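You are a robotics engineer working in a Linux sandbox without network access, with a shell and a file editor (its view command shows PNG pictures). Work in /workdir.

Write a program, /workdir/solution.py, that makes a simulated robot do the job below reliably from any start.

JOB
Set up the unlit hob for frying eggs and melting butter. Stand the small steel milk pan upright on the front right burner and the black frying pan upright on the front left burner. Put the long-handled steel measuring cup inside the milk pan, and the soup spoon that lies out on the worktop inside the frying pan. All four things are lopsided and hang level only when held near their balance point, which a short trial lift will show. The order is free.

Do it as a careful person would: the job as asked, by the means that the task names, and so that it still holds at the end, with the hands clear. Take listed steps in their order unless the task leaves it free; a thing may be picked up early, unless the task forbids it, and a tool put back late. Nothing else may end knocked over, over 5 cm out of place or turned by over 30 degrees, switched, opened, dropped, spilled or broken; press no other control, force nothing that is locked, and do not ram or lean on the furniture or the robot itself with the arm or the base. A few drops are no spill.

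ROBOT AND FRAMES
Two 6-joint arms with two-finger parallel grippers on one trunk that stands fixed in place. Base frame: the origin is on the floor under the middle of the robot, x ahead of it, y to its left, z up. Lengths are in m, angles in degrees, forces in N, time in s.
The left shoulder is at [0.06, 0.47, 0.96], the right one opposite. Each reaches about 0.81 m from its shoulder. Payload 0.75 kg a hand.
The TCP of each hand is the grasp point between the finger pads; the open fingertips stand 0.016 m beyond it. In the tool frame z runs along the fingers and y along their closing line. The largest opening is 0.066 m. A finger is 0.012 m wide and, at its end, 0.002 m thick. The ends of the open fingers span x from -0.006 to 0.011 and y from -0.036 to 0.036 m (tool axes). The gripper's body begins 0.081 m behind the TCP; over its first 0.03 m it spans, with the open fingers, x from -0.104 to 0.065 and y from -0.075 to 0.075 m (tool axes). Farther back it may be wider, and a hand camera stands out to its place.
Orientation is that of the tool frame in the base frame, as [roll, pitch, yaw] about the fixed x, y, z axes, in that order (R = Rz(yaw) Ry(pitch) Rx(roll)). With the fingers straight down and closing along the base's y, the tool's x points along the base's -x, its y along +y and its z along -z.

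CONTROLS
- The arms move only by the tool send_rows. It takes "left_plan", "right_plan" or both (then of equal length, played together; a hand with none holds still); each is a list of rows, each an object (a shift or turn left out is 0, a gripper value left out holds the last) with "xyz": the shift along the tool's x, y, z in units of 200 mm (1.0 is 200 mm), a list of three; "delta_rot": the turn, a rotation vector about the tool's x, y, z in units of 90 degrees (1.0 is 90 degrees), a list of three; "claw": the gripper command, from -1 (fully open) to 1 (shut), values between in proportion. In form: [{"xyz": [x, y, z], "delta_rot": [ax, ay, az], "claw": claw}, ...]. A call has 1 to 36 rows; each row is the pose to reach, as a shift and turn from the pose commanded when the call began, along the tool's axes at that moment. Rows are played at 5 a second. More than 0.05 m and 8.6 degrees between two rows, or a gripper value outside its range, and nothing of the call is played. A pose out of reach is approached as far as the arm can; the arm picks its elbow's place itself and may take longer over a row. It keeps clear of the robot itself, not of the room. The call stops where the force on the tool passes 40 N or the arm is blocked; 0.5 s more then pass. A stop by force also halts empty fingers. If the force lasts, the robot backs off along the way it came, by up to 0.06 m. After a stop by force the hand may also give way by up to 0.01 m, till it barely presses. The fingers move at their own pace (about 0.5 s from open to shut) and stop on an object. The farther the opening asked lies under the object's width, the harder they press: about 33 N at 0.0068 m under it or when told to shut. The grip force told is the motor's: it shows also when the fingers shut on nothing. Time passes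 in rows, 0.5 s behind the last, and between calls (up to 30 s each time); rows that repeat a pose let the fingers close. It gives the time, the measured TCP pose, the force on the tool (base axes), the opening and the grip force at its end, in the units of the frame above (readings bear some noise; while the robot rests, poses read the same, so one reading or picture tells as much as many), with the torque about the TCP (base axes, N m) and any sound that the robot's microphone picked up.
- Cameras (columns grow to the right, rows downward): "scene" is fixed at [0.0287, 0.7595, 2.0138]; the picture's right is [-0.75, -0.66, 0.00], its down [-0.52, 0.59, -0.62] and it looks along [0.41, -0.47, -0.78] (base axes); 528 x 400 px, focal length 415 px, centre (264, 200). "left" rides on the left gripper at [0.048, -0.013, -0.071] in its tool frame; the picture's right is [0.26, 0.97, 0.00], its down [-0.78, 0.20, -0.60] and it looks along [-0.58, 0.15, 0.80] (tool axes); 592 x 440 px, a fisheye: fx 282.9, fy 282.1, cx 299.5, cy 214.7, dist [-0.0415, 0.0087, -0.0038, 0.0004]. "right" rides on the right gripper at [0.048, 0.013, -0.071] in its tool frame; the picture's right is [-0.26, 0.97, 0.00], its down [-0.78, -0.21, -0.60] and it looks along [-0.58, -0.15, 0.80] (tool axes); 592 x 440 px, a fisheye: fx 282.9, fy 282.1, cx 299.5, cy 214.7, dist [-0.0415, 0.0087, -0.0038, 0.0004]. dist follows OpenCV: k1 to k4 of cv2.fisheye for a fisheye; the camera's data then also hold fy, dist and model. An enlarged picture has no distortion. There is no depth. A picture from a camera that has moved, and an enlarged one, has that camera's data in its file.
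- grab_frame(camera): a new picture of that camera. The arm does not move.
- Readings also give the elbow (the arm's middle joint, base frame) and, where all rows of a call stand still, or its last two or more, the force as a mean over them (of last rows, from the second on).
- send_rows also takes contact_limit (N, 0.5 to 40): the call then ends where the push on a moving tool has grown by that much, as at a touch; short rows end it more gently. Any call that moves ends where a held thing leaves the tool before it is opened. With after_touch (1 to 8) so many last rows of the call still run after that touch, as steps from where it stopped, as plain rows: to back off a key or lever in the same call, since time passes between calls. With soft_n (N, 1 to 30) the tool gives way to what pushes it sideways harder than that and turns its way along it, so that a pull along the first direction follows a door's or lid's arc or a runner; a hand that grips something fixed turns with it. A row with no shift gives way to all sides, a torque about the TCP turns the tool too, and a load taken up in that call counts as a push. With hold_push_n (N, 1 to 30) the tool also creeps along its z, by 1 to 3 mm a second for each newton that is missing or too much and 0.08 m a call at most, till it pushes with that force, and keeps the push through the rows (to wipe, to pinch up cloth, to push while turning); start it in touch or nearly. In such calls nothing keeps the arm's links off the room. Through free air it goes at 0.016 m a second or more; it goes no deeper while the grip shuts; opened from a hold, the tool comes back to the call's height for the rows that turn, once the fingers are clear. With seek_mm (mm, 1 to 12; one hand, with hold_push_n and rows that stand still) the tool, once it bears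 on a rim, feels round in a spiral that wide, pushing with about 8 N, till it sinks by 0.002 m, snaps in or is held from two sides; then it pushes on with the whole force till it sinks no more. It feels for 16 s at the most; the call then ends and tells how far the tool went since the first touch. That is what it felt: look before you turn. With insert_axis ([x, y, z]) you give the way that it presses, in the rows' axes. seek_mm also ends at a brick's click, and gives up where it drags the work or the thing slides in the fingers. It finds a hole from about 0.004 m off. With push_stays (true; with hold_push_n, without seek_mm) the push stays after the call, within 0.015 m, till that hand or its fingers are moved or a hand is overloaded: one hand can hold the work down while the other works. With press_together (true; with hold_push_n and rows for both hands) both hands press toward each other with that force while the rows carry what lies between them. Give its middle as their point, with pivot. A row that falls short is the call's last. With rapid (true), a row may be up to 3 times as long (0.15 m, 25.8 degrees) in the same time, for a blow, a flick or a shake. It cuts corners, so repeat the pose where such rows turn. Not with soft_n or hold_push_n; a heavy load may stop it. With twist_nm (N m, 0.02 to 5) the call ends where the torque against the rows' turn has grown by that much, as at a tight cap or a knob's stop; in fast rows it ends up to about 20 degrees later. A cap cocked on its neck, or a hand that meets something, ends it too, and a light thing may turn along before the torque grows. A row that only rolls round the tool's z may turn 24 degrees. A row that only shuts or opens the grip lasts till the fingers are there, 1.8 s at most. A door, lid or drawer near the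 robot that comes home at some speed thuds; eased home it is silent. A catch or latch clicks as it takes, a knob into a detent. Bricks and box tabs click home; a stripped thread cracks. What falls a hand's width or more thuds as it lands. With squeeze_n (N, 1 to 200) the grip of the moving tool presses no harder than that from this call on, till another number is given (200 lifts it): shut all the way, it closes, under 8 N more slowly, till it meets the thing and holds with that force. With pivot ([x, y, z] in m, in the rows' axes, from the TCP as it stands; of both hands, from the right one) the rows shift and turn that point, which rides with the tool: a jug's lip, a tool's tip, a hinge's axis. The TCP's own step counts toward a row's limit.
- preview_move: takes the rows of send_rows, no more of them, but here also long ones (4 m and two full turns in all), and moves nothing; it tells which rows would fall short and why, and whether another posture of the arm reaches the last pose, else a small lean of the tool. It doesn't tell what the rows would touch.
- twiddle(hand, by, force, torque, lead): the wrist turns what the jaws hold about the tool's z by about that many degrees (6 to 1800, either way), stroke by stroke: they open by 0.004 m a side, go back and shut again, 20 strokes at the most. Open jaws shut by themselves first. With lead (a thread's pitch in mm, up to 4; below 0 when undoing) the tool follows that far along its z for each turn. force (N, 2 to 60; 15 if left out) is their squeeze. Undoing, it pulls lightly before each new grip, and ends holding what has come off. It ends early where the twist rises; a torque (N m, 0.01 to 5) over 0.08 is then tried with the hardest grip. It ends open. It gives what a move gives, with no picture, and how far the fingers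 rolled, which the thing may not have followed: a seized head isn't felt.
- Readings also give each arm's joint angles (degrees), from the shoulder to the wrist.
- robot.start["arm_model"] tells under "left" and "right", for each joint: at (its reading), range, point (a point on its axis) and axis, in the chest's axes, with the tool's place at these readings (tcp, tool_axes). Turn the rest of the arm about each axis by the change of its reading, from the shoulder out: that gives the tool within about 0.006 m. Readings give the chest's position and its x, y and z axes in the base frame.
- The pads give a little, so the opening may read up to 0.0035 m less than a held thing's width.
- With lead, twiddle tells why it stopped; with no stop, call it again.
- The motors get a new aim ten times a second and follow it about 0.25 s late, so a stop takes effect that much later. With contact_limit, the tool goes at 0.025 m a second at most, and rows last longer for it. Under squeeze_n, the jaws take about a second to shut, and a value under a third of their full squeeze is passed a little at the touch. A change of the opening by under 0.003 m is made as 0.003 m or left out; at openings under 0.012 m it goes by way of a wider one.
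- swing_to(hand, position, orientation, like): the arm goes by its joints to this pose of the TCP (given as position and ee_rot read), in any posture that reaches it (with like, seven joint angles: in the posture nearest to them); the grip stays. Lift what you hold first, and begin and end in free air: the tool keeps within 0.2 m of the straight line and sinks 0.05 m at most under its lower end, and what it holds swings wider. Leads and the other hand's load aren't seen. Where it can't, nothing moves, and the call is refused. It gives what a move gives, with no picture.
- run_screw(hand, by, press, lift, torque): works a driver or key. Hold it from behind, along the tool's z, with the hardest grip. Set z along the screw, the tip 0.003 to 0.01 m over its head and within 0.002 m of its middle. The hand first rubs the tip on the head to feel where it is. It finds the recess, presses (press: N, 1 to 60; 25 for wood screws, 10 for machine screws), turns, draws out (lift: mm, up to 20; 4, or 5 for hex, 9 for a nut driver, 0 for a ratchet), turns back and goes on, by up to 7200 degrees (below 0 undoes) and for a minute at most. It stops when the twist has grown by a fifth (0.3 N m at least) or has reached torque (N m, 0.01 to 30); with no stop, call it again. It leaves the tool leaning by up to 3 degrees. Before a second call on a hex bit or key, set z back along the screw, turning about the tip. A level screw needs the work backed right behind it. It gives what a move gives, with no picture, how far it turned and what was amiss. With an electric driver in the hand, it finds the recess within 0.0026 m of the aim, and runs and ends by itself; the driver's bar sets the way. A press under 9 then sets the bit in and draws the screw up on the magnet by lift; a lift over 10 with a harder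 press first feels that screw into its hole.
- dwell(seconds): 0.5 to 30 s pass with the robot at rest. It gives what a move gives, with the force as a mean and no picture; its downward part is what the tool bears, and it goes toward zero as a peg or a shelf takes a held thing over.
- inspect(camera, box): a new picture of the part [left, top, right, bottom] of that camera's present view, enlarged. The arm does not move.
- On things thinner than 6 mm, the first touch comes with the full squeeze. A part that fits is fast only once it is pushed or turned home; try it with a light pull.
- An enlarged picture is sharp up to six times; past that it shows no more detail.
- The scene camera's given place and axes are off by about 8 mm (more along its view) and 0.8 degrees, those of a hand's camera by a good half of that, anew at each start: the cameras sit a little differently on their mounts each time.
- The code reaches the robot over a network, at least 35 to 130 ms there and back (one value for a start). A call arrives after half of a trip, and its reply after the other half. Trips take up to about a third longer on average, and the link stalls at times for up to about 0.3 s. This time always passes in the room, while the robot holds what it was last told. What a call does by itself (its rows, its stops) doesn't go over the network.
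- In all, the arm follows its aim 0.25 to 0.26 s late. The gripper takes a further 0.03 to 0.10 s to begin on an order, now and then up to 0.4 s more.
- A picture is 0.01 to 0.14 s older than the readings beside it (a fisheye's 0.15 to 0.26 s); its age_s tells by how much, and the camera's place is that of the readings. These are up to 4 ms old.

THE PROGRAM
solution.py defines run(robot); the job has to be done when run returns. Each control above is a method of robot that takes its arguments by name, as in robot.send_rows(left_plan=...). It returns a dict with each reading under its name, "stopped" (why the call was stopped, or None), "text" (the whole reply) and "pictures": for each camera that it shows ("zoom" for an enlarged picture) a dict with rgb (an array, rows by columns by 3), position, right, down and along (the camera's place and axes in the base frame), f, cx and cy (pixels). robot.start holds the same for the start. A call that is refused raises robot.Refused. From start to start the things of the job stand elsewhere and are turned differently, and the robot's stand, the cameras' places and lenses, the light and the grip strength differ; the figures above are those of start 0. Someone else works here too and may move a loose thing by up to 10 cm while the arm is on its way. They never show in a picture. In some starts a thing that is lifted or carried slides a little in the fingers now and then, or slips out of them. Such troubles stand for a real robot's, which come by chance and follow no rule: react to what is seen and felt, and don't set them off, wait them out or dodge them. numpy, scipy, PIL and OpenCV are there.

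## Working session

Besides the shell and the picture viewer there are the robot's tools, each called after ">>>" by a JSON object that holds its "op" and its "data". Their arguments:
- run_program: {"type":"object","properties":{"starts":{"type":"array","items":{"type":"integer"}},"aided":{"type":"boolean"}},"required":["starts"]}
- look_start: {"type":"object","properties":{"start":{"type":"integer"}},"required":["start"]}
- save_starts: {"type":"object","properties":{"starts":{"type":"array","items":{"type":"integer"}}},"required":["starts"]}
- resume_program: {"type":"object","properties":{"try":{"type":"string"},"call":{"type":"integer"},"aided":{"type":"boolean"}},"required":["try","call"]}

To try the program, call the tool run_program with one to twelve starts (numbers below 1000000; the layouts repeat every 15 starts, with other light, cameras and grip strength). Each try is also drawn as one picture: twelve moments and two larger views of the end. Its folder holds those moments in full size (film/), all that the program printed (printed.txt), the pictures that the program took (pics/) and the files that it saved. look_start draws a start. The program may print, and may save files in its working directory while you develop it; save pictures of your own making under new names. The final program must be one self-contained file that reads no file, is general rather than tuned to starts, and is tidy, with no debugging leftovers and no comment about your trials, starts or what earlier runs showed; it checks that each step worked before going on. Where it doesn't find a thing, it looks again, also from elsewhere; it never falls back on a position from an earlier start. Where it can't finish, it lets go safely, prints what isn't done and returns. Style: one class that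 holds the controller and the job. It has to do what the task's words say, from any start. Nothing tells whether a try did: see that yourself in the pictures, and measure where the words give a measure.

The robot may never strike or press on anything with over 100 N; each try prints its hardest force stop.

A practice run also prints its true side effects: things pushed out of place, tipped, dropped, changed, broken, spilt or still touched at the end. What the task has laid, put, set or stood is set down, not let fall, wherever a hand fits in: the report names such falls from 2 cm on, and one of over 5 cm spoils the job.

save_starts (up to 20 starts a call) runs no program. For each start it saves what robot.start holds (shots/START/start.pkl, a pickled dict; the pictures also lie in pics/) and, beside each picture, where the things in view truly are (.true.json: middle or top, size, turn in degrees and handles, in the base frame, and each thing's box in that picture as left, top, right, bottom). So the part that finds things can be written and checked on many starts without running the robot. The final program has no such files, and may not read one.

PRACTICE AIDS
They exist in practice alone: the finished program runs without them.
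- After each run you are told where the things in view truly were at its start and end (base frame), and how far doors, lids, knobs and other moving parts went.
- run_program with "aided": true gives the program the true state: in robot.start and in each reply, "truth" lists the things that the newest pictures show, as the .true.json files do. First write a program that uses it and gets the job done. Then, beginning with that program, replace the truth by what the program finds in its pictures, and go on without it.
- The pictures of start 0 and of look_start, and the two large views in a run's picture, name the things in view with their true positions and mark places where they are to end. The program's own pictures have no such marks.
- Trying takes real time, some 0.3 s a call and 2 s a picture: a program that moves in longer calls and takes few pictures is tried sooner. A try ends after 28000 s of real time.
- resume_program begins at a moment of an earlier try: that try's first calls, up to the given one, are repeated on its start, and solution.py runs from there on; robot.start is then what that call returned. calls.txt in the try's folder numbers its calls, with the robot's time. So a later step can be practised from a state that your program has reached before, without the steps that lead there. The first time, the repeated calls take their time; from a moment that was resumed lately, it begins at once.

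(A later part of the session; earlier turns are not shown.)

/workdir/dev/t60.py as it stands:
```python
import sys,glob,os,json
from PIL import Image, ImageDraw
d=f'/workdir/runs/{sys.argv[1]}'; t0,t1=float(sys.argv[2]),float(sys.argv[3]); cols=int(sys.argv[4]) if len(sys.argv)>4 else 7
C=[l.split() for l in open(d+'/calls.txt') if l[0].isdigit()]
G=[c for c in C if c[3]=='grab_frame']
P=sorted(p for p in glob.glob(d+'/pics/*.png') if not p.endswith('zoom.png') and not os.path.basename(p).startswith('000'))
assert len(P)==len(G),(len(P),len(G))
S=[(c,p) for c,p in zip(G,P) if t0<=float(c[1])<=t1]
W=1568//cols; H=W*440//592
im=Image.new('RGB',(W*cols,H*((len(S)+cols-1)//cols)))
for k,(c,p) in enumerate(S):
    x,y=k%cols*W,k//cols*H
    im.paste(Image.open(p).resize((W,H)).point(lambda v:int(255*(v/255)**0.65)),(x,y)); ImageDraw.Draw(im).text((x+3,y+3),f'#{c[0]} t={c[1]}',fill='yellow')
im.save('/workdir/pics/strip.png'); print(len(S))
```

```bash
cd /workdir && sed -n 1000,1595p solution.py | head -c 29500
```

```text
    def trace(self, hand, aims, speed):
        """Leads the aim through these poses, easing in and out; `speed` is the mean, in m/s."""
        aims = [self.aim[hand], *aims]
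        marks = np.r_[0, np.cumsum(step_lengths(aims, 0.3) + 1e-9)]
        count = int(ROW_RATE * marks[-1] / speed) + 1
        eased = (1 - np.cos(np.pi * np.arange(1, count + 1) / count)) / 2
        poses = []
        for place in np.interp(marks[-1] * eased, marks, np.arange(len(marks))):
            k = min(int(place), len(aims) - 2)
            poses.append(nudge(aims[k], (place - k) * gap(aims[k], aims[k + 1])))
        return self.play(hand, [within_reach(hand, pose) for pose in poses])

    def follow(self, hand, poses, speed):
        """Takes the true hand along a way, aiming high enough for it not to sag under it."""
        lag = self.lag(hand)
        lag[:3] = max(lag[2], 0.012) * UP
        return self.trace(hand, [nudge(self.as_read(hand, pose), lag) for pose in poses], speed)

    def correct(self, hand, error):
        """Moves the hand a little; a joint that turns back is first led through its friction."""
        joints = error_model(hand, self.read_pose(hand))[:, :6]
        lead, wanted = np.linalg.lstsq(joints, np.c_[self.lag(hand), error], rcond=1e-3)[0].T
        self.idle_lead[hand] = np.clip(self.idle_lead[hand], lead - FRICTION, lead + FRICTION)
        extra = self.idle_lead[hand] + FRICTION * np.sign(wanted) - lead
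        ready = nudge(self.aim[hand], joints @ (extra * (np.abs(wanted) > np.radians(0.2))))
        return self.trace(hand, [ready, nudge(ready, error)], 0.06)

    def move(self, hand, target, tolerance=0.003, patience=np.inf):
        """Takes the true hand a short way to a pose; returns why it fell short, or None.

        It corrects what the soft joints leave. If the hand stands still through corrections of
        more than `patience` in all, it is touching something, and these are taken back.
        """
        error, unfollowed = gap(self.true_pose(hand), target), np.zeros(6)
        for _ in range(6):
            if max(np.linalg.norm(error[:3]), 0.1 * np.linalg.norm(error[3:])) < tolerance:
                break
            stopped = self.correct(hand, 0.9 * error)
            if stopped:
                return stopped
            before, error = error, gap(self.true_pose(hand), target)
            still = np.linalg.norm(before[:3] - error[:3]) < 0.0015
            unfollowed = still * (unfollowed + 0.9 * before)
            if np.linalg.norm(unfollowed[:3]) > patience:
                self.trace(hand, [nudge(self.aim[hand], -unfollowed)], 0.06)
                return "blocked" if np.linalg.norm(error[:3]) > 0.005 else None
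        return None

    def grip(self, hand, opening, rows=2):
        plan = [{"claw": 1 - 2 * opening / FULL_OPENING}] * rows
        if self.send(hand, plan, self.aim[hand]) and opening > 0:    # a stop halts the fingers too
            self.send(hand, plan, self.aim[hand])

    def park(self, hand):
        """Swings an arm behind its shoulder, where it hides nothing from the scene camera."""
        self.swing(hand, hand_pose((-0.29, SIDE[hand] * 0.34, 1.17), -160 * SIDE[hand]))

    # ------------------------------------------------------------ planning

    def clearance(self, points, ignore=(), blocks=HOB_BLOCKS):
        """For each set of points, how far it keeps from these blocks and from the things."""
        distances = [thing_distance(SHAPES[name], pose, points)
                     for name, pose in self.things.items() if name not in ignore]
        return np.min(distances + [block_distance(blocks, self.hob, points)], axis=0).min(axis=-1)

    def crowding(self, points):
        """The cost of coming near the tall things at the back; over 1 inside their zone."""
        return ramp(block_distance(BACK_BLOCKS, self.hob, points).min(), MARGIN, 0)

    def cargo(self, name):
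        """A thing together with whatever lies in it."""
        inward, radius = np.linalg.inv(self.things[name]), SHAPES[name]["rim"][0]
        return [name] + [other for other in HOLDER if HOLDER[other] == name and other in self.things
                         and np.linalg.norm(apply(inward, self.things[other][:3, 3])) < radius]

    def burner(self, hand):
        return self.hob @ make_pose((0, SIDE[hand] * BURNER_SPAN, GRATE - WORKTOP))

    def goals(self, name, grasp):
        """The poses in which a thing may end, each with a cost."""
        hand = HAND[name]
        if name not in HOLDER:
            # With the handle over a bar of the support, a lopsided pan stands firmest.
            return [(self.burner(hand) @ level_pose(0, 0, 0, np.radians(yaw * SIDE[hand])), cost)
                    for yaw, cost in ((90, 0.0), (180, 0.1), (0, 0.3), (-90, 0.3))]
        floor = self.things[HOLDER[name]] @ make_pose(SHAPES[HOLDER[name]]["floor"][1] * UP)
        if name == "soup spoon":
            (x, y), yaws = (-0.0645, 0), range(0, 360, 15)
        else:
            # The cup stands off the middle to leave room for fingers that reach into the pan.
            aside = 0.012 if grasp.contact[0] < 0.08 else 0.0
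            (x, y), yaws = -aside * unit(grasp.contact[:2]), range(45, 316, 15)
        height, pitch = IN_PAN[name]
        inside = make_pose((x, y, height), turn([0, -pitch, 0]))
        return [(floor @ level_pose(0, 0, 0, np.radians(yaw)) @ inside, 0.0) for yaw in yaws]

    def route(self, start, end, spin, points, ignore=(), blocks=HOB_BLOCKS, margin=MARGIN):
        """A low way from start to end: the straight line, raised where points come too near."""
        distance = np.linalg.norm(gap(start, end)[:2])
        line = glide(start, end, spin, int(max(distance / 0.02, abs(spin) / 0.1)) + 3)
        swept = np.array([apply(pose, points) for pose in line])
        lifts = np.zeros(len(line))
        for lift in np.arange(0, 0.16, 0.01):
            lifts[self.clearance(swept + lift * UP, ignore, blocks) < margin] = lift + 0.01
        heights = maximum_filter1d(line[:, 2, 3] + lifts, 5)
        rising, falling = np.maximum.accumulate(heights), np.maximum.accumulate(heights[::-1])[::-1]
        line[:, 2, 3] = np.minimum(rising, falling)
        return line

    def gripping_pose(self, name, grasp):
        """The hand's pose for a grasp, with the open fingertips clear of the worktop."""
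        thing = self.things[name]
        if name == "soup spoon":    # it may lie rolled: the fingers meet it half way
            neck, roll = make_pose(grasp.contact), np.arcsin(thing[2, 1])
            thing = thing @ neck @ make_pose(rotation=turn([-roll / 2, 0, 0])) @ np.linalg.inv(neck)
        tips = apply(thing @ grasp.pose, finger_sections(grasp.opening)[:, 0])
        return raised(thing @ grasp.pose, max(WORKTOP - tips[..., 2].min(), 0))

    def tightness(self, gripping, thing, opening, ignore):
        """The cost of the open hand's nearness to all else on the last stretch to a thing."""
        points = apply(gripping, approach_points(opening))
        # What the thing stands on is no obstacle.
        points[..., 2] = np.maximum(points[..., 2], thing[2, 3] + 0.02)
        room = self.clearance(points, ignore)
        return ramp(room, 0.014, 0.003) + 2 * self.crowding(points) if room > 0.003 else np.inf

    def options(self, name):
        """Every grasp that the arm can reach, with every goal and way round and a rough cost."""
        hand, start = HAND[name], self.things[name]
        for grasp in self.grasps[name]:
            gripping = self.gripping_pose(name, grasp)
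            at_start = np.array([gripping, backed(gripping, STAND_OFF)])
            base = grasp.cost + 10 * grasp.lever
            base += self.tightness(gripping, start, grasp.opening, [name])
            if base + strain_cost(hand, at_start) == np.inf:
                continue
            for goal, cost in self.goals(name, grasp):
                for spin in spins_between(start, goal):
                    way = glide(raised(start, 0.05), raised(goal, hop_height(name)), spin, 12)
                    poses = np.concatenate([at_start, way @ grasp.pose, [goal @ grasp.pose]])
                    total = base + cost + strain_cost(hand, poses) + 0.15 * abs(spin)
                    yield SimpleNamespace(grasp=grasp, goal=goal, spin=spin, cost=total)

    def plan(self, name):
        """The best option once the room at the goal and the way there are counted in, or None."""
        start, hop, cargo = raised(self.things[name], 0.02), hop_height(name), self.cargo(name)
        best, limit = None, MOST_COST
        for option in sorted(self.options(name), key=lambda option: option.cost):
            if option.cost >= limit:
                break
            grasp, goal = option.grasp, option.goal
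            option.cost += self.tightness(goal @ grasp.pose, goal, grasp.release, cargo)
            if option.cost >= limit:
                continue
            points = np.r_[thing_points(SHAPES[name]), apply(grasp.pose, hand_points(grasp.width))]
            way = self.route(start, raised(goal, hop), option.spin, points, cargo)
            extra_height = max(way[:, 2, 3].max() - goal[2, 3] - hop, 0)
            option.cost += (5 * extra_height + 2 * ramp(extra_height, 0.05, 0.1)
                            + 2 * self.crowding(np.array([apply(pose, points) for pose in way])))
            if option.cost < limit and strain_cost(HAND[name], way @ grasp.pose) < np.inf:
                best, limit = option, option.cost
        return best

    # ------------------------------------------------------------ looking for things

    def middle(self, name):
        """The middle of a thing with its handle, where it was last seen."""
        shape = SHAPES[name]
        return apply(self.things[name], ((shape["handle"][-1][0] - shape["rim"][0]) / 2, 0, 0))

    def note(self, name, pose):
        self.things[name] = pose
        self.in_doubt.discard(name)

    def over_supports(self, pose):
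        x, y, _ = apply(np.linalg.inv(self.hob), pose[:3, 3])
        front, back, right, left, _ = SUPPORTS
        return front < x < back and right < y < left

    def level_under(self, pose):
        return GRATE if self.over_supports(pose) else WORKTOP

    def has_footing(self, pose):
        return abs(pose[2, 3] - self.level_under(pose)) < 0.01

    def close_up(self, name, margin=0.02):
        points = apply(self.things[name], thing_points(SHAPES[name]))
        return self.scene_close_up(np.vstack([points + shift for shift in circle(margin, 0, 4)]))

    def survey(self, hand):
        """Pictures of the hand's side of the worktop, from postures that also calibrate its arm."""
        side, front, views = SIDE[hand], self.hob[0, 3] + COUNTER_FRONT, []
        aside = next(self.sidesteps[hand])
        self.rise(hand)
        for x, y, z, yaw, lean in SURVEY:
            self.swing(hand, hand_pose((front + x, side * (y + aside), z), side * yaw, lean))
            views.append(self.hand_view(hand, calibrate=True))
        return [self.corrected(hand, view) for view in views]

    def look_around(self, hand, spot):
        """Two pictures of a spot from different sides."""
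        away = spot - SHOULDER[hand]
        distance, views = np.hypot(*away[:2]), []
        lean = np.interp(distance, (0.5, 0.62), (0, 20))
        for aside in (-0.5, 0.5):
            facing = np.arctan2(away[1], away[0]) + aside
            x, y, _ = spot - np.clip(distance - 0.25, 0.03, 0.12) * heading(facing)
            self.travel(hand, hand_pose((x, y, WORKTOP + 0.2), np.degrees(facing), lean))
            views.append(self.hand_view(hand, calibrate=True))
        return views

    def search(self, name, views, low, high, fallen=False):
        """Looks for a thing between two corners and keeps its pose; tells if it is there.

        One that may have fallen is also looked for in its pan, and leaning on the hob.
        """
        model = views, SHAPES[name], self.outlines[name]
        # Burners and bars look much like a bowl and its handle, so there it takes a better score.
        expected = fallen or (name in self.things and self.over_supports(self.things[name]))
        fits = [(score - handicap, pose)
                for level, handicap in ((WORKTOP, 0.0), (GRATE, 0.0 if expected else 0.15))
                for score, pose in search_outline(*model, low, high, [make_pose(level * UP)],
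                                                  possible=self.has_footing)]
        if fallen and HOLDER.get(name) in self.things:
            pan = self.things[HOLDER[name]][:3, 3]
            (radius, floor), (height, pitch) = SHAPES[HOLDER[name]]["floor"], IN_PAN[name]
            plane = make_pose((pan[2] + floor + height) * UP)
            fits += search_outline(*model, pan[:2] - radius, pan[:2] + radius, [plane], pitch)
        if fallen and all(score < CERTAIN for score, _ in fits):
            planes = list(leaning_planes(self.hob, SIDE[HAND[name]]))
            fits += [(score, pose) for score, pose in search_outline(*model, low, high, planes)
                     if apply(pose, thing_points(SHAPES[name]))[:, 2].min() > WORKTOP - 0.01]
        score, pose = max(fits, key=lambda fit: fit[0], default=(0.0, None))
        if score >= FOUND:
            self.note(name, pose)
        return score >= FOUND

    def look_for(self, name):
        """Finds a thing again: near its last place, or else anywhere on its side."""
        hand = HAND[name]
        self.grip(hand, FULL_OPENING)
        if name in self.things:
            spot = self.things[name][:2, 3]
            views = self.look_around(hand, self.middle(name)) + self.close_up(name, 0.12)
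            if self.search(name, views, spot - 0.15, spot + 0.15, True):
                return True
        views = self.survey(hand)
        self.park(hand)
        return self.search(name, views + [self.scene_mosaic()], *self.side_of(name))

    def track(self, name, views, guess, slack):
        """Refits a thing close to a guess of its pose; tells if it is there."""
        pose = fit_outline(views, self.outlines[name], guess, slack)
        there = visible_score(views, self.outlines[name], pose) >= TRACKED
        if there:
            self.note(name, pose)
        return there

    def glance(self, name, margin=0.02):
        """A thing from the scene camera and from close by, where its edges may lie farther off."""
        view = self.hand_view(HAND[name])
        view.edges = [blur(part, 2.0) for part in edge_field(view.grey, 1.5)]
        return [view] + self.close_up(name, margin)

    def confirm(self, name, views):
        """Measures a thing where it was set down; it stays in doubt if it isn't seen there."""
        self.in_doubt.add(name)
        if name in HOLDER:
            return self.track(name, views, self.things[name], LEANING)
        spot = self.things[name][:2, 3]
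        return self.search(name, views, spot - 0.03, spot + 0.03)

    def stands_still(self, name):
        """Tells if a pan is where it was, or at least isn't seen anywhere else near by."""
        before, views = self.things[name], self.glance(name, 0.1)
        if visible_score(views, self.outlines[name], before) < FOUND:
            self.search(name, views, before[:2, 3] - 0.12, before[:2, 3] + 0.12)
        if np.linalg.norm(gap(before, self.things[name])[:3]) > 0.012:
            self.in_doubt.add(name)
        return name not in self.in_doubt

    # ------------------------------------------------------------ handling

    def travel(self, hand, target):
        """Takes the empty hand to a pose, over whatever is in the way."""
        if self.true_pose(hand)[0, 3] < 0.15:
            self.swing(hand, hand_pose((0.30, SIDE[hand] * 0.42, 1.14)))
        start, points = self.true_pose(hand), hand_points(self.opening(hand))
        spin = min(spins_between(start, target), key=lambda spin: 0.01 * abs(spin)
                   + arm_strain(hand, glide(start, target, spin, 40)).max())
        way = self.route(start, target, spin, points, (), np.r_[HOB_BLOCKS, BACK_BLOCKS], 0.025)
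        return self.follow(hand, [*way, target], 0.14)

    def rise(self, hand):
        """Takes the empty hand up and toward its shoulder, from where it can swing freely."""
        for _ in range(3):
            x, y, z = self.true_pose(hand)[:3, 3]
            if z > WORKTOP + 0.2 and x < 0.45:
                break
            facing = np.arctan2(y - SHOULDER[hand][1], x - SHOULDER[hand][0])
            position = SHOULDER[hand] + 0.32 * heading(facing) + 0.18 * UP
            self.travel(hand, hand_pose(position, np.degrees(facing)))

    def reach(self, name, grasp):
        """Brings the open fingers round a thing; tells if it was still there to be gripped."""
        hand, planned = HAND[name], self.things[name]
        self.grip(hand, grasp.opening)
        if self.travel(hand, backed(self.gripping_pose(name, grasp), STAND_OFF)):
            return False
        for distances in ((STAND_OFF,), (0.04, 0.012)):
            gripping = self.gripping_pose(name, grasp)
            if any(self.move(hand, backed(gripping, distance)) for distance in distances):
                return False
            if not self.track(name, self.glance(name), planned, RELATIVE):
                return False
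        return not self.move(hand, self.gripping_pose(name, grasp), 0.002, patience=0.006)

    def pinches(self):
        """Tells by the fingers' opening if they have the load by the part that was meant."""
        return EMPTY < self.opening(HAND[self.load.name]) < self.load.grasp.width + 0.008

    def holds(self):
        """Tells if the load may still be held: a spoon that rolls onto its side can't be felt."""
        felt = self.opening(HAND[self.load.name]) > EMPTY
        return not self.load.dropped and (felt or self.load.name == "soup spoon")

    def pried(self):
        """Tells if a pan has tipped across the fingers, which changes their opening."""
        change = self.opening(HAND[self.load.name]) - self.load.opening
        return self.load.name not in HOLDER and abs(change) > 0.001

    def measure_load(self):
        """Refits the load in the fingers, where it may have turned or slid; tells if it is seen."""
        load, hand = self.load, self.true_pose(HAND[self.load.name])
        self.things[load.name] = hand @ load.held
        if load.name == "soup spoon":    # too slender to be measured between the fingers
            return False
        slips = SLIPS + PRYING if self.pried() or load.shaky else SLIPS
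        score, pose, shifted = fit_hanging(self.glance(load.name), self.outlines[load.name],
                                           hand, load.seat, slips, load.score == 0)
        if score < max(TRACKED, 0.5 * load.score):
            return False
        self.things[load.name], load.held, load.score = pose, np.linalg.inv(hand) @ pose, score
        if shifted:
            load.seat = load.held
        return True

    def droop(self):
        """The turn of the load in the fingers since it was gripped, about the tool's axes."""
        return gap(self.load.gripped, self.load.held)[3:]

    def firmly_held(self):
        """Tells if the load is still deep in the fingers, and hangs free and nearly level."""
        load = self.load
        if not self.holds():
            return False
        seen, caught = self.measure_load(), np.hypot(*self.lag(HAND[load.name])[:2]) > 0.013
        if load.name not in HOLDER and (caught or self.pried() or not seen):
            load.shaky = True
            return False
        slide = apply(load.held - load.gripped, load.grasp.contact)[2]
        return self.pinches() and slide < 0.012 and np.linalg.norm(self.droop()) < load.leeway

    def over_bare_worktop(self):
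        """Tells if the load could be set straight down where it hangs, and be gripped there."""
        thing, points = self.things[self.load.name], thing_points(SHAPES[self.load.name])
        below = level_pose(*thing[:2, 3], WORKTOP, yaw_of(thing))
        room = 0.04 if self.load.name in HOLDER else 0.0
        return self.clearance(apply(below, points), self.load.cargo) > room

    def hand_on_load(self):
        """The hand's pose in an upright frame under the load's rim, at its lowest point.

        The hand turns to set a drooping load level, but by LEVELLING at most.
        """
        droop, shape = self.droop(), SHAPES[self.load.name]
        rest = max(np.linalg.norm(droop) - LEVELLING, 0)
        hand = np.linalg.inv(nudge(self.load.held, np.r_[0, 0, 0, -rest * unit(droop)]))
        x, y, _ = apply(hand @ self.load.held, shape["rim"][1] * UP)
        lowest = apply(hand @ self.load.held, thing_points(shape))[:, 2].min()
        return make_pose((-x, -y, -lowest)) @ hand

    def lift(self, name, grasp):
        """Grips a thing and makes a short trial lift; tells if it hangs level in the fingers."""
        hand, origin = HAND[name], self.things[name]
        held = np.linalg.inv(self.true_pose(hand)) @ origin
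        # Its pose in the hand: as gripped, as it sat after its last slip, and as it is held now.
        self.load = SimpleNamespace(name=name, grasp=grasp, origin=origin, cargo=self.cargo(name),
                                    gripped=held, seat=held, held=held, opening=grasp.width,
                                    score=0, leeway=np.radians(15), shaky=False, dropped=False,
                                    legs=[])
        self.grip(hand, 0, rows=4)
        height = self.true_pose(hand)[2, 3] + TRIAL_LIFT
        for _ in range(4):
            missing = height - self.true_pose(hand)[2, 3]
            if not self.pinches():
                return False
            if missing > 0.004 and self.correct(hand, np.r_[missing * UP, 0, 0, 0]):
                return False
        self.load.opening = self.opening(hand)
        return self.firmly_held()

    def committed(self):
        """Tells if a load that has shifted had better go on than be set down or taken back."""
        if self.load.name in HOLDER:
            return self.holds() and not self.over_bare_worktop()
        return self.holds() and self.over_supports(self.things[self.load.name])

    def carry_along(self, leg):
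        hand = HAND[self.load.name]
        stopped = self.follow(hand, leg @ self.hand_on_load(), 0.08)
        self.things[self.load.name] = self.true_pose(hand) @ self.load.held
        return stopped

    def carry(self, goal, hop, spin):
        """Carries the load low and level to `hop` above a goal, leg by leg; tells if it got there.

        If the load shifts in the fingers, it stops short, unless it is committed to its way.
        """
        load, hand = self.load, HAND[self.load.name]
        if load.name in HOLDER:
            load.leeway = np.radians(60)
        now = self.true_pose(hand) @ np.linalg.inv(self.hand_on_load())
        start, end = level_pose(*now[:3, 3], yaw_of(now)), raised(goal, hop)
        spin = min(spins_between(start, end), key=lambda way_round: abs(way_round - spin))
        points = np.r_[thing_points(SHAPES[load.name]),
                       apply(self.hand_on_load(), hand_points(self.opening(hand)))]
        way = self.route(start, end, spin, points, load.cargo)
        for leg in legs_of(np.concatenate([[now], way, [end]])):
            load.legs.append(leg)
            # A shaky pan goes higher, since it may droop more than is seen.
            spare = load.shaky * np.interp(np.linalg.norm(self.droop()), (0, 0.2), (0.04, 0.01))
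            if self.carry_along(make_pose(spare * UP) @ leg):
                return False
            if not self.firmly_held() and not self.committed():
                return False
        return True

    def lower(self, bottom):
        """Lowers the hand to a pose, or till its load stands; gives the height that is left.

        A standing load shows in steps that the hand doesn't follow. So does the joints' friction,
        which is why it takes more of them the higher the hand still is, or else a clear push back.
        """
        hand, unfollowed = HAND[self.load.name], 0.0
        height = self.true_pose(hand)[2, 3] - bottom[2, 3]
        for _ in range(24):
            if height < 0.0015 or unfollowed > 0.008 + min(height, 0.025) or not self.holds():
                break
            error = gap(self.true_pose(hand), bottom)
            step = min(np.clip(height / 2, 0.005, 0.015), height)
            stopped = self.correct(hand, np.r_[0.6 * error[:2], -step, 0.5 * error[3:]])
            sunk = height - (self.true_pose(hand)[2, 3] - bottom[2, 3])
            height -= sunk
            unfollowed = 0.0 if sunk > 0.6 * step else unfollowed + step - sunk
            if stopped:
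                unfollowed = 0.0
                break
            if unfollowed > 0.004 and self.reading[hand + "_contact_force"][2] > PUSH_BACK:
                break
        if unfollowed > 0.012:    # the push is taken back, or the hand would dive as it opens
            self.trace(hand, [raised(self.aim[hand], unfollowed - 0.008)], 0.06)
        self.things[self.load.name] = self.true_pose(hand) @ self.load.held
        return height

    def set_down(self, goal):
        """Lowers the load onto its goal; tells if it can be let go there."""
        name, hand = self.load.name, HAND[self.load.name]
        goal = raised(goal, -0.001 if name in HOLDER else -0.003)
        bottom = goal @ self.hand_on_load()
        above = raised(bottom, max(self.true_pose(hand)[2, 3] - bottom[2, 3], 0))
        if self.move(hand, above, 0.004) or (self.lower(bottom) > 0.014 and name in HOLDER):
            return False
        if np.linalg.norm(self.droop()) > LEVELLING:
            # It stands on one edge by now, and rights itself in the fingers as the hand sinks on.
            self.load.held = self.load.gripped
            self.lower(goal @ self.hand_on_load())
        return self.holds()

    def give_up_load(self):
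        """Sets the load down at once, or takes it back first to where there is room for it."""
        load = self.load
        if load.name in HOLDER and self.committed():
            self.carry(load.origin, TRIAL_LIFT, 0.0)
        elif load.name not in HOLDER and not self.committed():
            while load.legs and self.holds() and not self.over_bare_worktop():
                self.carry_along(load.legs.pop()[::-1])
        hand = self.true_pose(HAND[load.name])
        thing = hand @ load.held
        self.lower(raised(hand, self.level_under(thing) - 0.003 - thing[2, 3]))

    def let_go(self, hand, opening):
        """Opens the fingers and draws them back along themselves."""
        self.load = None
        self.grip(hand, opening, rows=3)
        pose = self.true_pose(hand)
        self.follow(hand, [pose, backed(pose, STAND_OFF)], 0.06)

    # ------------------------------------------------------------ the job

    def in_place(self, name):
        """Tells if a pan was last seen upright on its burner, or a small thing inside its pan."""
        holder = HOLDER.get(name)
        if name in self.in_doubt or holder in self.in_doubt:
            return False
        pose = self.things[name]
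        if holder is None:
            offset = pose[:3, 3] - self.burner(HAND[name])[:3, 3]
            return np.linalg.norm(offset) < 0.02 and tilt_of(pose) < 6
        middle = self.middle(name) if name == "soup spoon" else pose[:3, 3]
        x, y, z = apply(np.linalg.inv(self.things[holder]), middle)
        return np.hypot(x, y) < 0.45 * SHAPES[holder]["floor"][0] and z < 0.025

    def try_to_place(self, name):
        """One go at taking a thing to its goal; unless it is then seen there, it is in doubt."""
        hand, cargo, plan = HAND[name], self.cargo(name), self.plan(name)
        placed = False
        if plan is not None:
            placed = (self.reach(name, plan.grasp) and self.lift(name, plan.grasp)
                      and self.carry(plan.goal, hop_height(name), plan.spin)
                      and (name not in HOLDER or self.stands_still(HOLDER[name]))
                      and self.set_down(plan.goal))
            if self.load and not placed:
                self.give_up_load()
                # The next go prefers a grasp nearer to the balance point.
                for grasp in self.grasps[name]:
                    grasp.cost += 5 * grasp.lever
            plan.grasp.cost += 0.1
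            self.let_go(hand, plan.grasp.release if placed else plan.grasp.opening)
        self.in_doubt.update(cargo)
        return placed and self.confirm(name, self.glance(name))

    def serve(self, hand):
        """Puts the pan of this side on its burner, and then the small thing into it."""
        names, lost = things_of(hand), set()
        for _ in range(8):
            for name in names:
                if name in self.in_doubt - lost and not self.look_for(name):
                    lost.add(name)
            waiting = [name for name in names if not self.in_place(name)]
            if not waiting or waiting[0] in lost:
                break
            self.try_to_place(waiting[0])
        self.rise(hand)
        self.park(hand)

    def look_at_hob(self):
        """Finds the hob and maps the worktop; gives the scene picture, or None without a hob."""
        for turned_out in (False, True, False):
            for hand, side in SIDE.items():
                if turned_out:
                    self.swing(hand, hand_pose((0.24, side * 0.70, 1.14)))
                else:
          
```

```bash
cd /workdir && sed -n 1545,1595p solution.py; python3 dev/t60.py 047_start100 160 235 7 && cp pics/strip.png pics/s100.png; python3 dev/t60.py 047_start102 45 130 7 && cp pics/strip.png pics/s102.png; python3 dev/t60.py 047_start105 165 222 7 && cp pics/strip.png pics/s105.png; python3 dev/t60.py 047_start106 175 250 7 && cp pics/strip.png pics/s106.png;  python3 dev/t60.py 047_start104 40 110 7 && cp pics/strip.png pics/s104.png; python3 dev/t60.py 047_start101 80 135 7 && cp pics/strip.png pics/s101.png
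```

```text
    def look_at_hob(self):
        """Finds the hob and maps the worktop; gives the scene picture, or None without a hob."""
        for turned_out in (False, True, False):
            for hand, side in SIDE.items():
                if turned_out:
                    self.swing(hand, hand_pose((0.24, side * 0.70, 1.14)))
                else:
                    self.park(hand)
            scene = self.scene_mosaic()
            if self.find_hob(scene):
                self.map_worktop(scene)
                return scene
        return None

    def set_up_hob(self):
        """Serves both sides, then checks all four things and puts right what is amiss."""
        scene = self.look_at_hob()
        if scene is None:
            print("The hob wasn't found.")
            return
        for hand in SIDE:
            views = self.survey(hand) + [scene]
            for name in things_of(hand):
                self.search(name, views, *self.side_of(name))
            self.serve(hand)
        for _ in range(2):
            for name in [name for name in HAND if self.in_place(name)]:
                self.confirm(name, self.close_up(name))
            hands = [hand for hand in SIDE if not all(map(self.in_place, things_of(hand)))]
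            if not hands:
                break
            for hand in hands:
                self.serve(hand)

    def run(self):
        try:
            self.set_up_hob()
        except self.robot.Refused as refusal:
            print("A call was refused:", refusal)
            if self.load:
                self.in_doubt.add(self.load.name)
                self.give_up_load()
                self.let_go(HAND[self.load.name], self.load.grasp.opening)
        for name in HAND:
            if not self.in_place(name):
                print("Not done: the", name, "isn't seen in its place.")


def run(robot):
    HobJob(robot).run()
17
16
14
17
17
12
```

View /workdir/pics/s100.png

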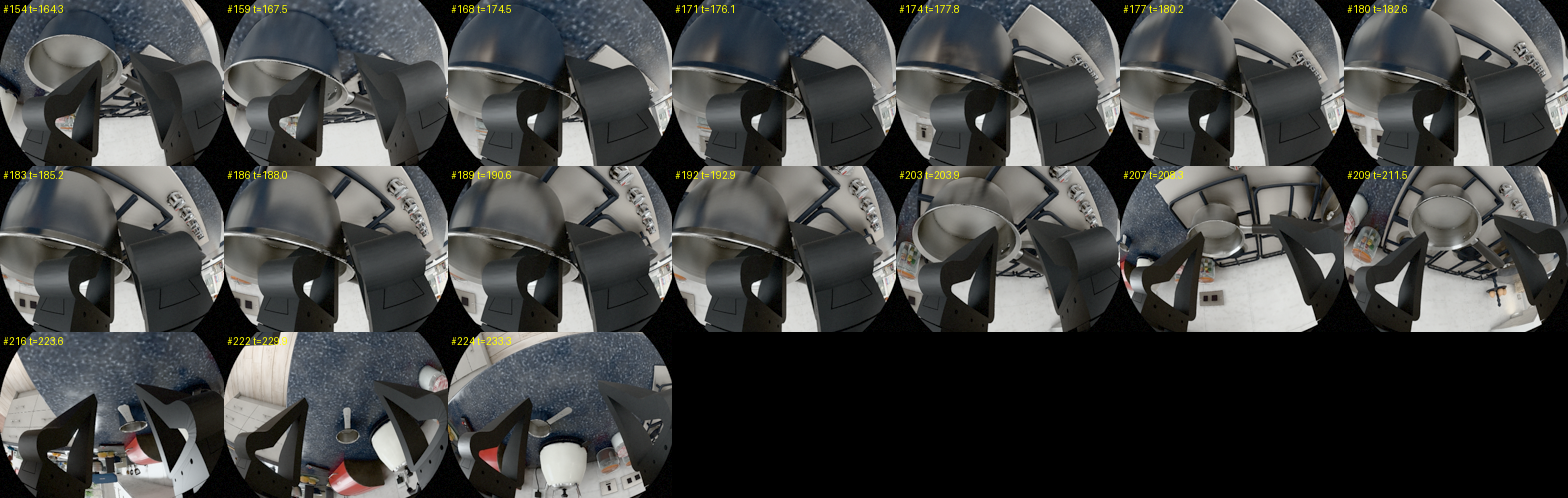

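View /workdir/pics/s102.png

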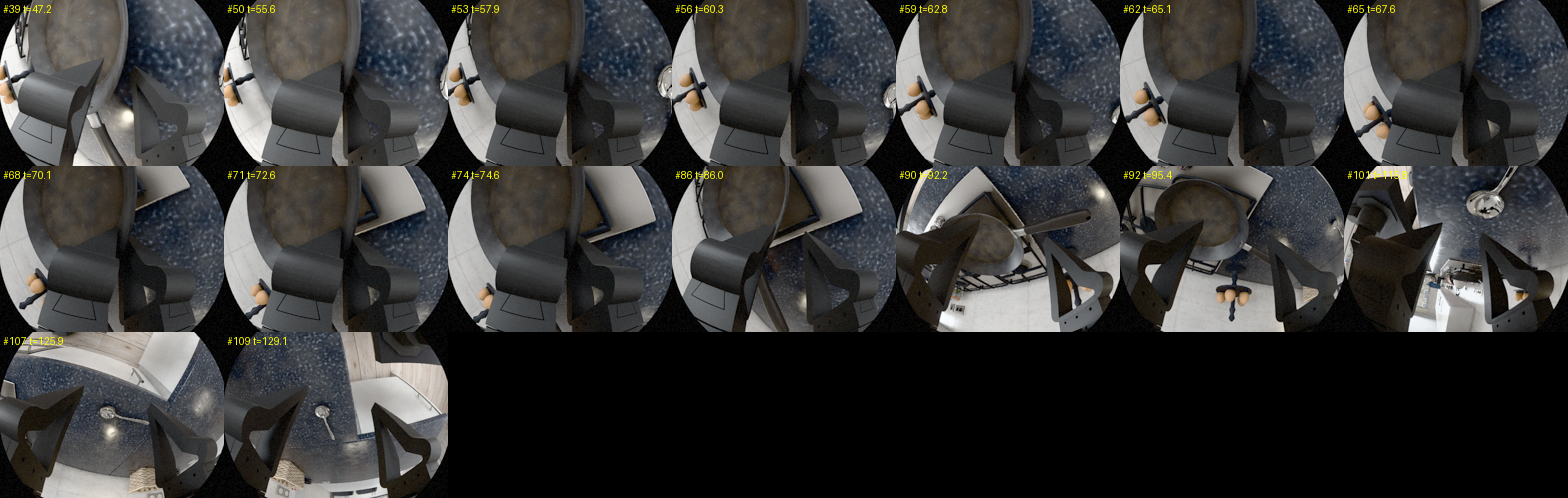

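View /workdir/pics/s105.png

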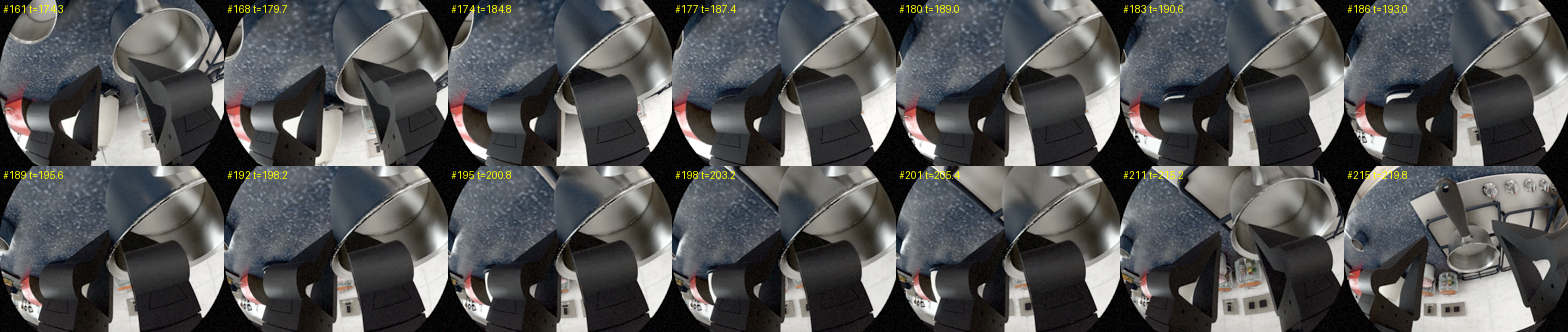

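View /workdir/pics/s106.png

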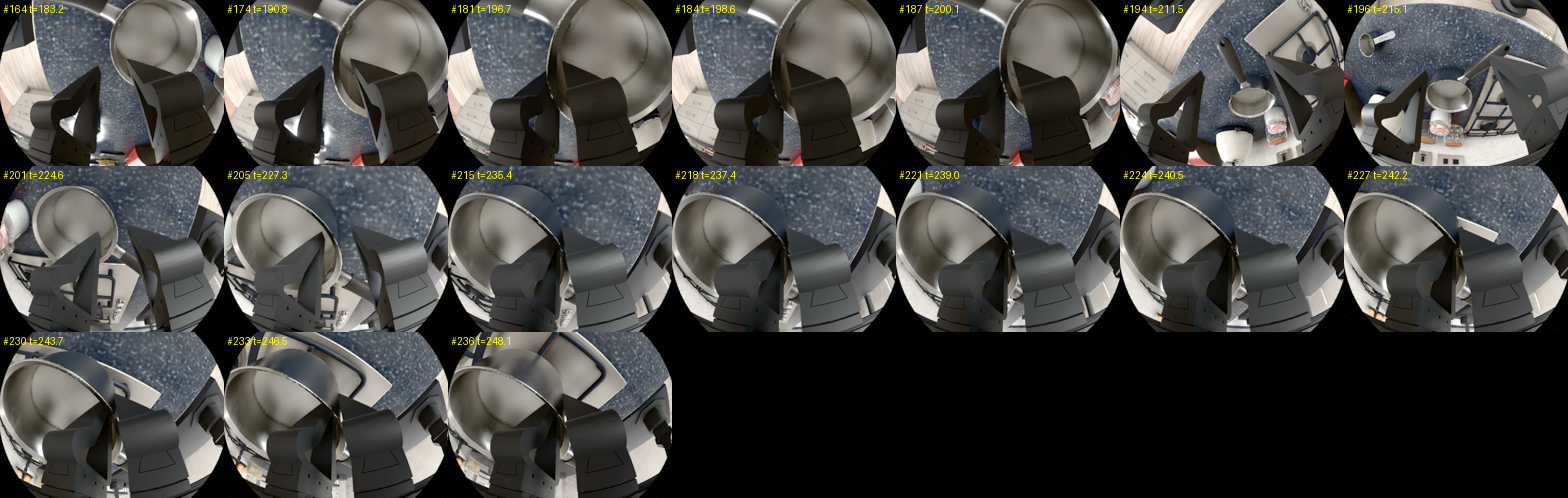

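View /workdir/pics/s104.png

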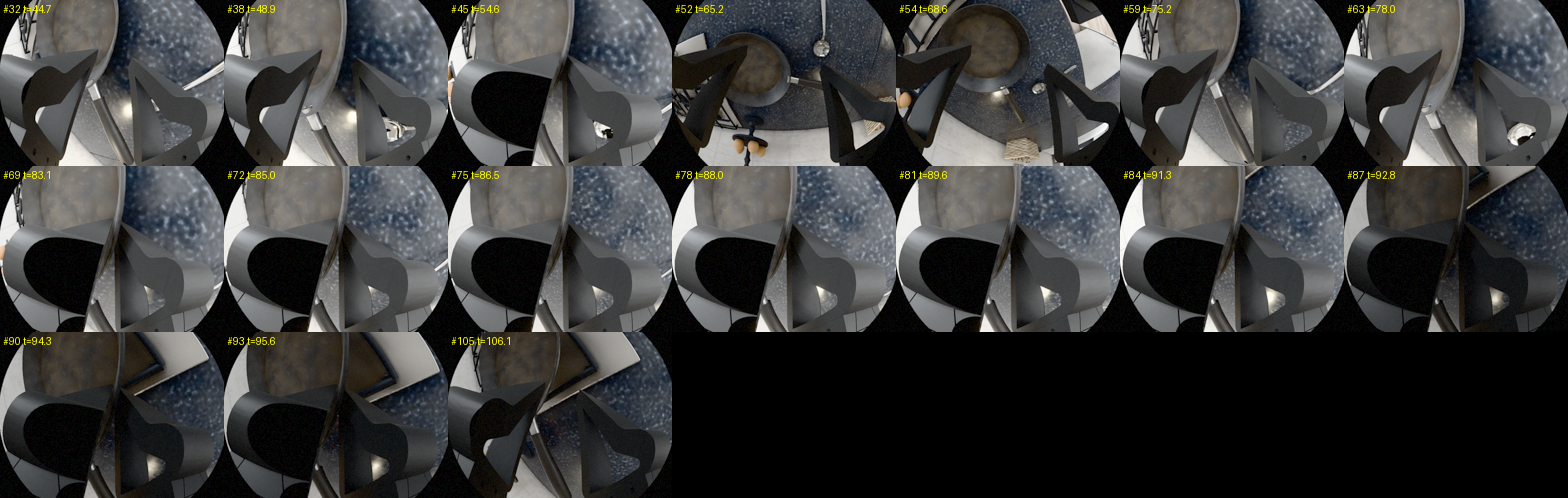

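View /workdir/pics/s101.png

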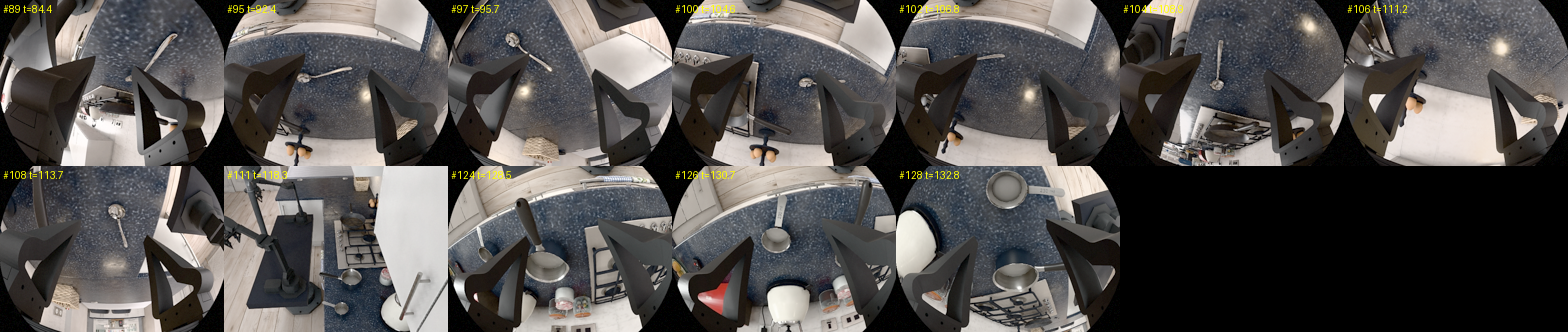

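```bash
cd /workdir && ls dev src; cat build.sh final.sh; ls runs/047_start101/pics | head -60; sed -n 85,125p runs/047_start101/calls.txt; head -5 runs/047_start101/calls.txt
```

```text
dev:
cams.pkl
fv.py
fv2.py
hob.py
hobfit.pkl
hobset.pkl
hobset.py
kin.pkl
kin.py
lib.py
mkreplay.py
mont.py
mosaics.pkl
objv.py
pp.py
reg.pkl
reg.py
rerun.py
rp.py
seg.sh
shape.py
sm.py
sp.sh
t1.py
t10.py
t11.py
t12.py
t13.py
t14.py
t15.py
t16.py
t17.py
t18.py
t19.py
t2.py
t20.py
t21.py
t22.py
t23.py
t24.py
t25.py
t26.py
t27.py
t28.py
t29.py
t3.py
t30.py
t31.py
t32.py
t33.py
t34.py
t35.py
t36.py
t37.py
t38.py
t39.py
t4.py
t40.py
t41.py
t42.py
t43.py
t44.py
t45.py
t5.py
t50.py
t51.py
t52.py
t53.py
t54.py
t55.py
t56.py
t57.py
t58.py
t59.py
t6.py
t60.py
t61.py
t62.py
t7.py
t8.py
t9.py
tr.py
v1.py
v76.png

src:
a_geom.py
a_plan.py
b_core.py
c_plan.py
d_job.py
dev_tools.py
e_run.py
exp1.py
exp2.py
prov_far.py
prov_pry.py
prov_roll.py
provoke.py
trace.py
#!/bin/bash
cd /workdir/src
cat a_geom.py a_plan.py b_core.py c_plan.py d_job.py dev_tools.py trace.py "$@" > ../solution.py
python3 -m pyflakes ../solution.py 2>/dev/null | head; python3 -c "import sys; sys.path.insert(0,'..'); import solution"
#!/bin/bash
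cd /workdir/src; cat a_geom.py a_plan.py b_core.py c_plan.py d_job.py e_run.py > ../solution.py; cd ..; python3 -c "import solution"; md5sum solution.py
000_left.json
000_left.png
000_right.json
000_right.png
000_scene.json
000_scene.png
006_scene.json
006_scene.png
007_zoom.json
007_zoom.png
008_zoom.json
008_zoom.png
009_zoom.json
009_zoom.png
010_zoom.json
010_zoom.png
011_zoom.json
011_zoom.png
012_zoom.json
012_zoom.png
013_zoom.json
013_zoom.png
014_zoom.json
014_zoom.png
015_zoom.json
015_zoom.png
019_left.json
019_left.png
021_left.json
021_left.png
024_left.json
024_left.png
026_left.json
026_left.png
028_left.json
028_left.png
037_left.json
037_left.png
038_zoom.json
038_zoom.png
046_left.json
046_left.png
047_zoom.json
047_zoom.png
055_left.json
055_left.png
056_zoom.json
056_zoom.png
058_left.json
058_left.png
059_zoom.json
059_zoom.png
061_left.json
061_left.png
062_zoom.json
062_zoom.png
065_left.json
065_left.png
066_zoom.json
066_zoom.png
85 77.5 s send_rows
86 82.6 s send_rows
87 83.6 s send_rows
88 84.3 s send_rows
89 84.4 s grab_frame
90 84.4 s inspect
91 85.7 s send_rows
92 87.6 s send_rows
93 88.8 s send_rows
94 92.4 s send_rows
95 92.4 s grab_frame
96 95.6 s send_rows
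97 95.7 s grab_frame
98 96.1 s inspect
99 104.5 s swing_to
100 104.6 s grab_frame
101 106.8 s swing_to
102 106.8 s grab_frame
103 108.9 s swing_to
104 108.9 s grab_frame
105 111.1 s swing_to
106 111.2 s grab_frame
107 113.6 s swing_to
108 113.7 s grab_frame
109 115.9 s swing_to
110 118.3 s swing_to
111 118.3 s grab_frame
112 118.4 s inspect
113 118.5 s inspect
114 118.5 s inspect
115 118.6 s inspect
116 118.6 s inspect
117 118.7 s inspect
118 118.7 s inspect
119 118.8 s inspect
120 118.9 s inspect
121 124.1 s swing_to
122 126.4 s swing_to
123 128.5 s swing_to
124 128.5 s grab_frame
125 130.7 s swing_to
1 2.2 s swing_to
2 4.6 s swing_to
3 6.0 s swing_to
4 8.3 s swing_to
5 8.3 s grab_frame
```

```bash
cd /workdir && cat src/e_dev.py 2>/dev/null | head -150; cat runs/047_start101/pics/$(ls runs/047_start101/pics | grep left.json | sed -n 20p)
```

```text
{"position": [0.2431, 0.5605, 1.1879], "right": [-0.1258, 0.9882, 0.088], "down": [0.8001, 0.0487, 0.5979], "along": [0.5865, 0.1457, -0.7968], "f": 282.9, "cx": 299.5, "cy": 214.7, "fy": 282.1, "dist": [-0.0415, 0.0087, -0.0038, 0.0004], "model": "fisheye", "age_s": 0.249}
```

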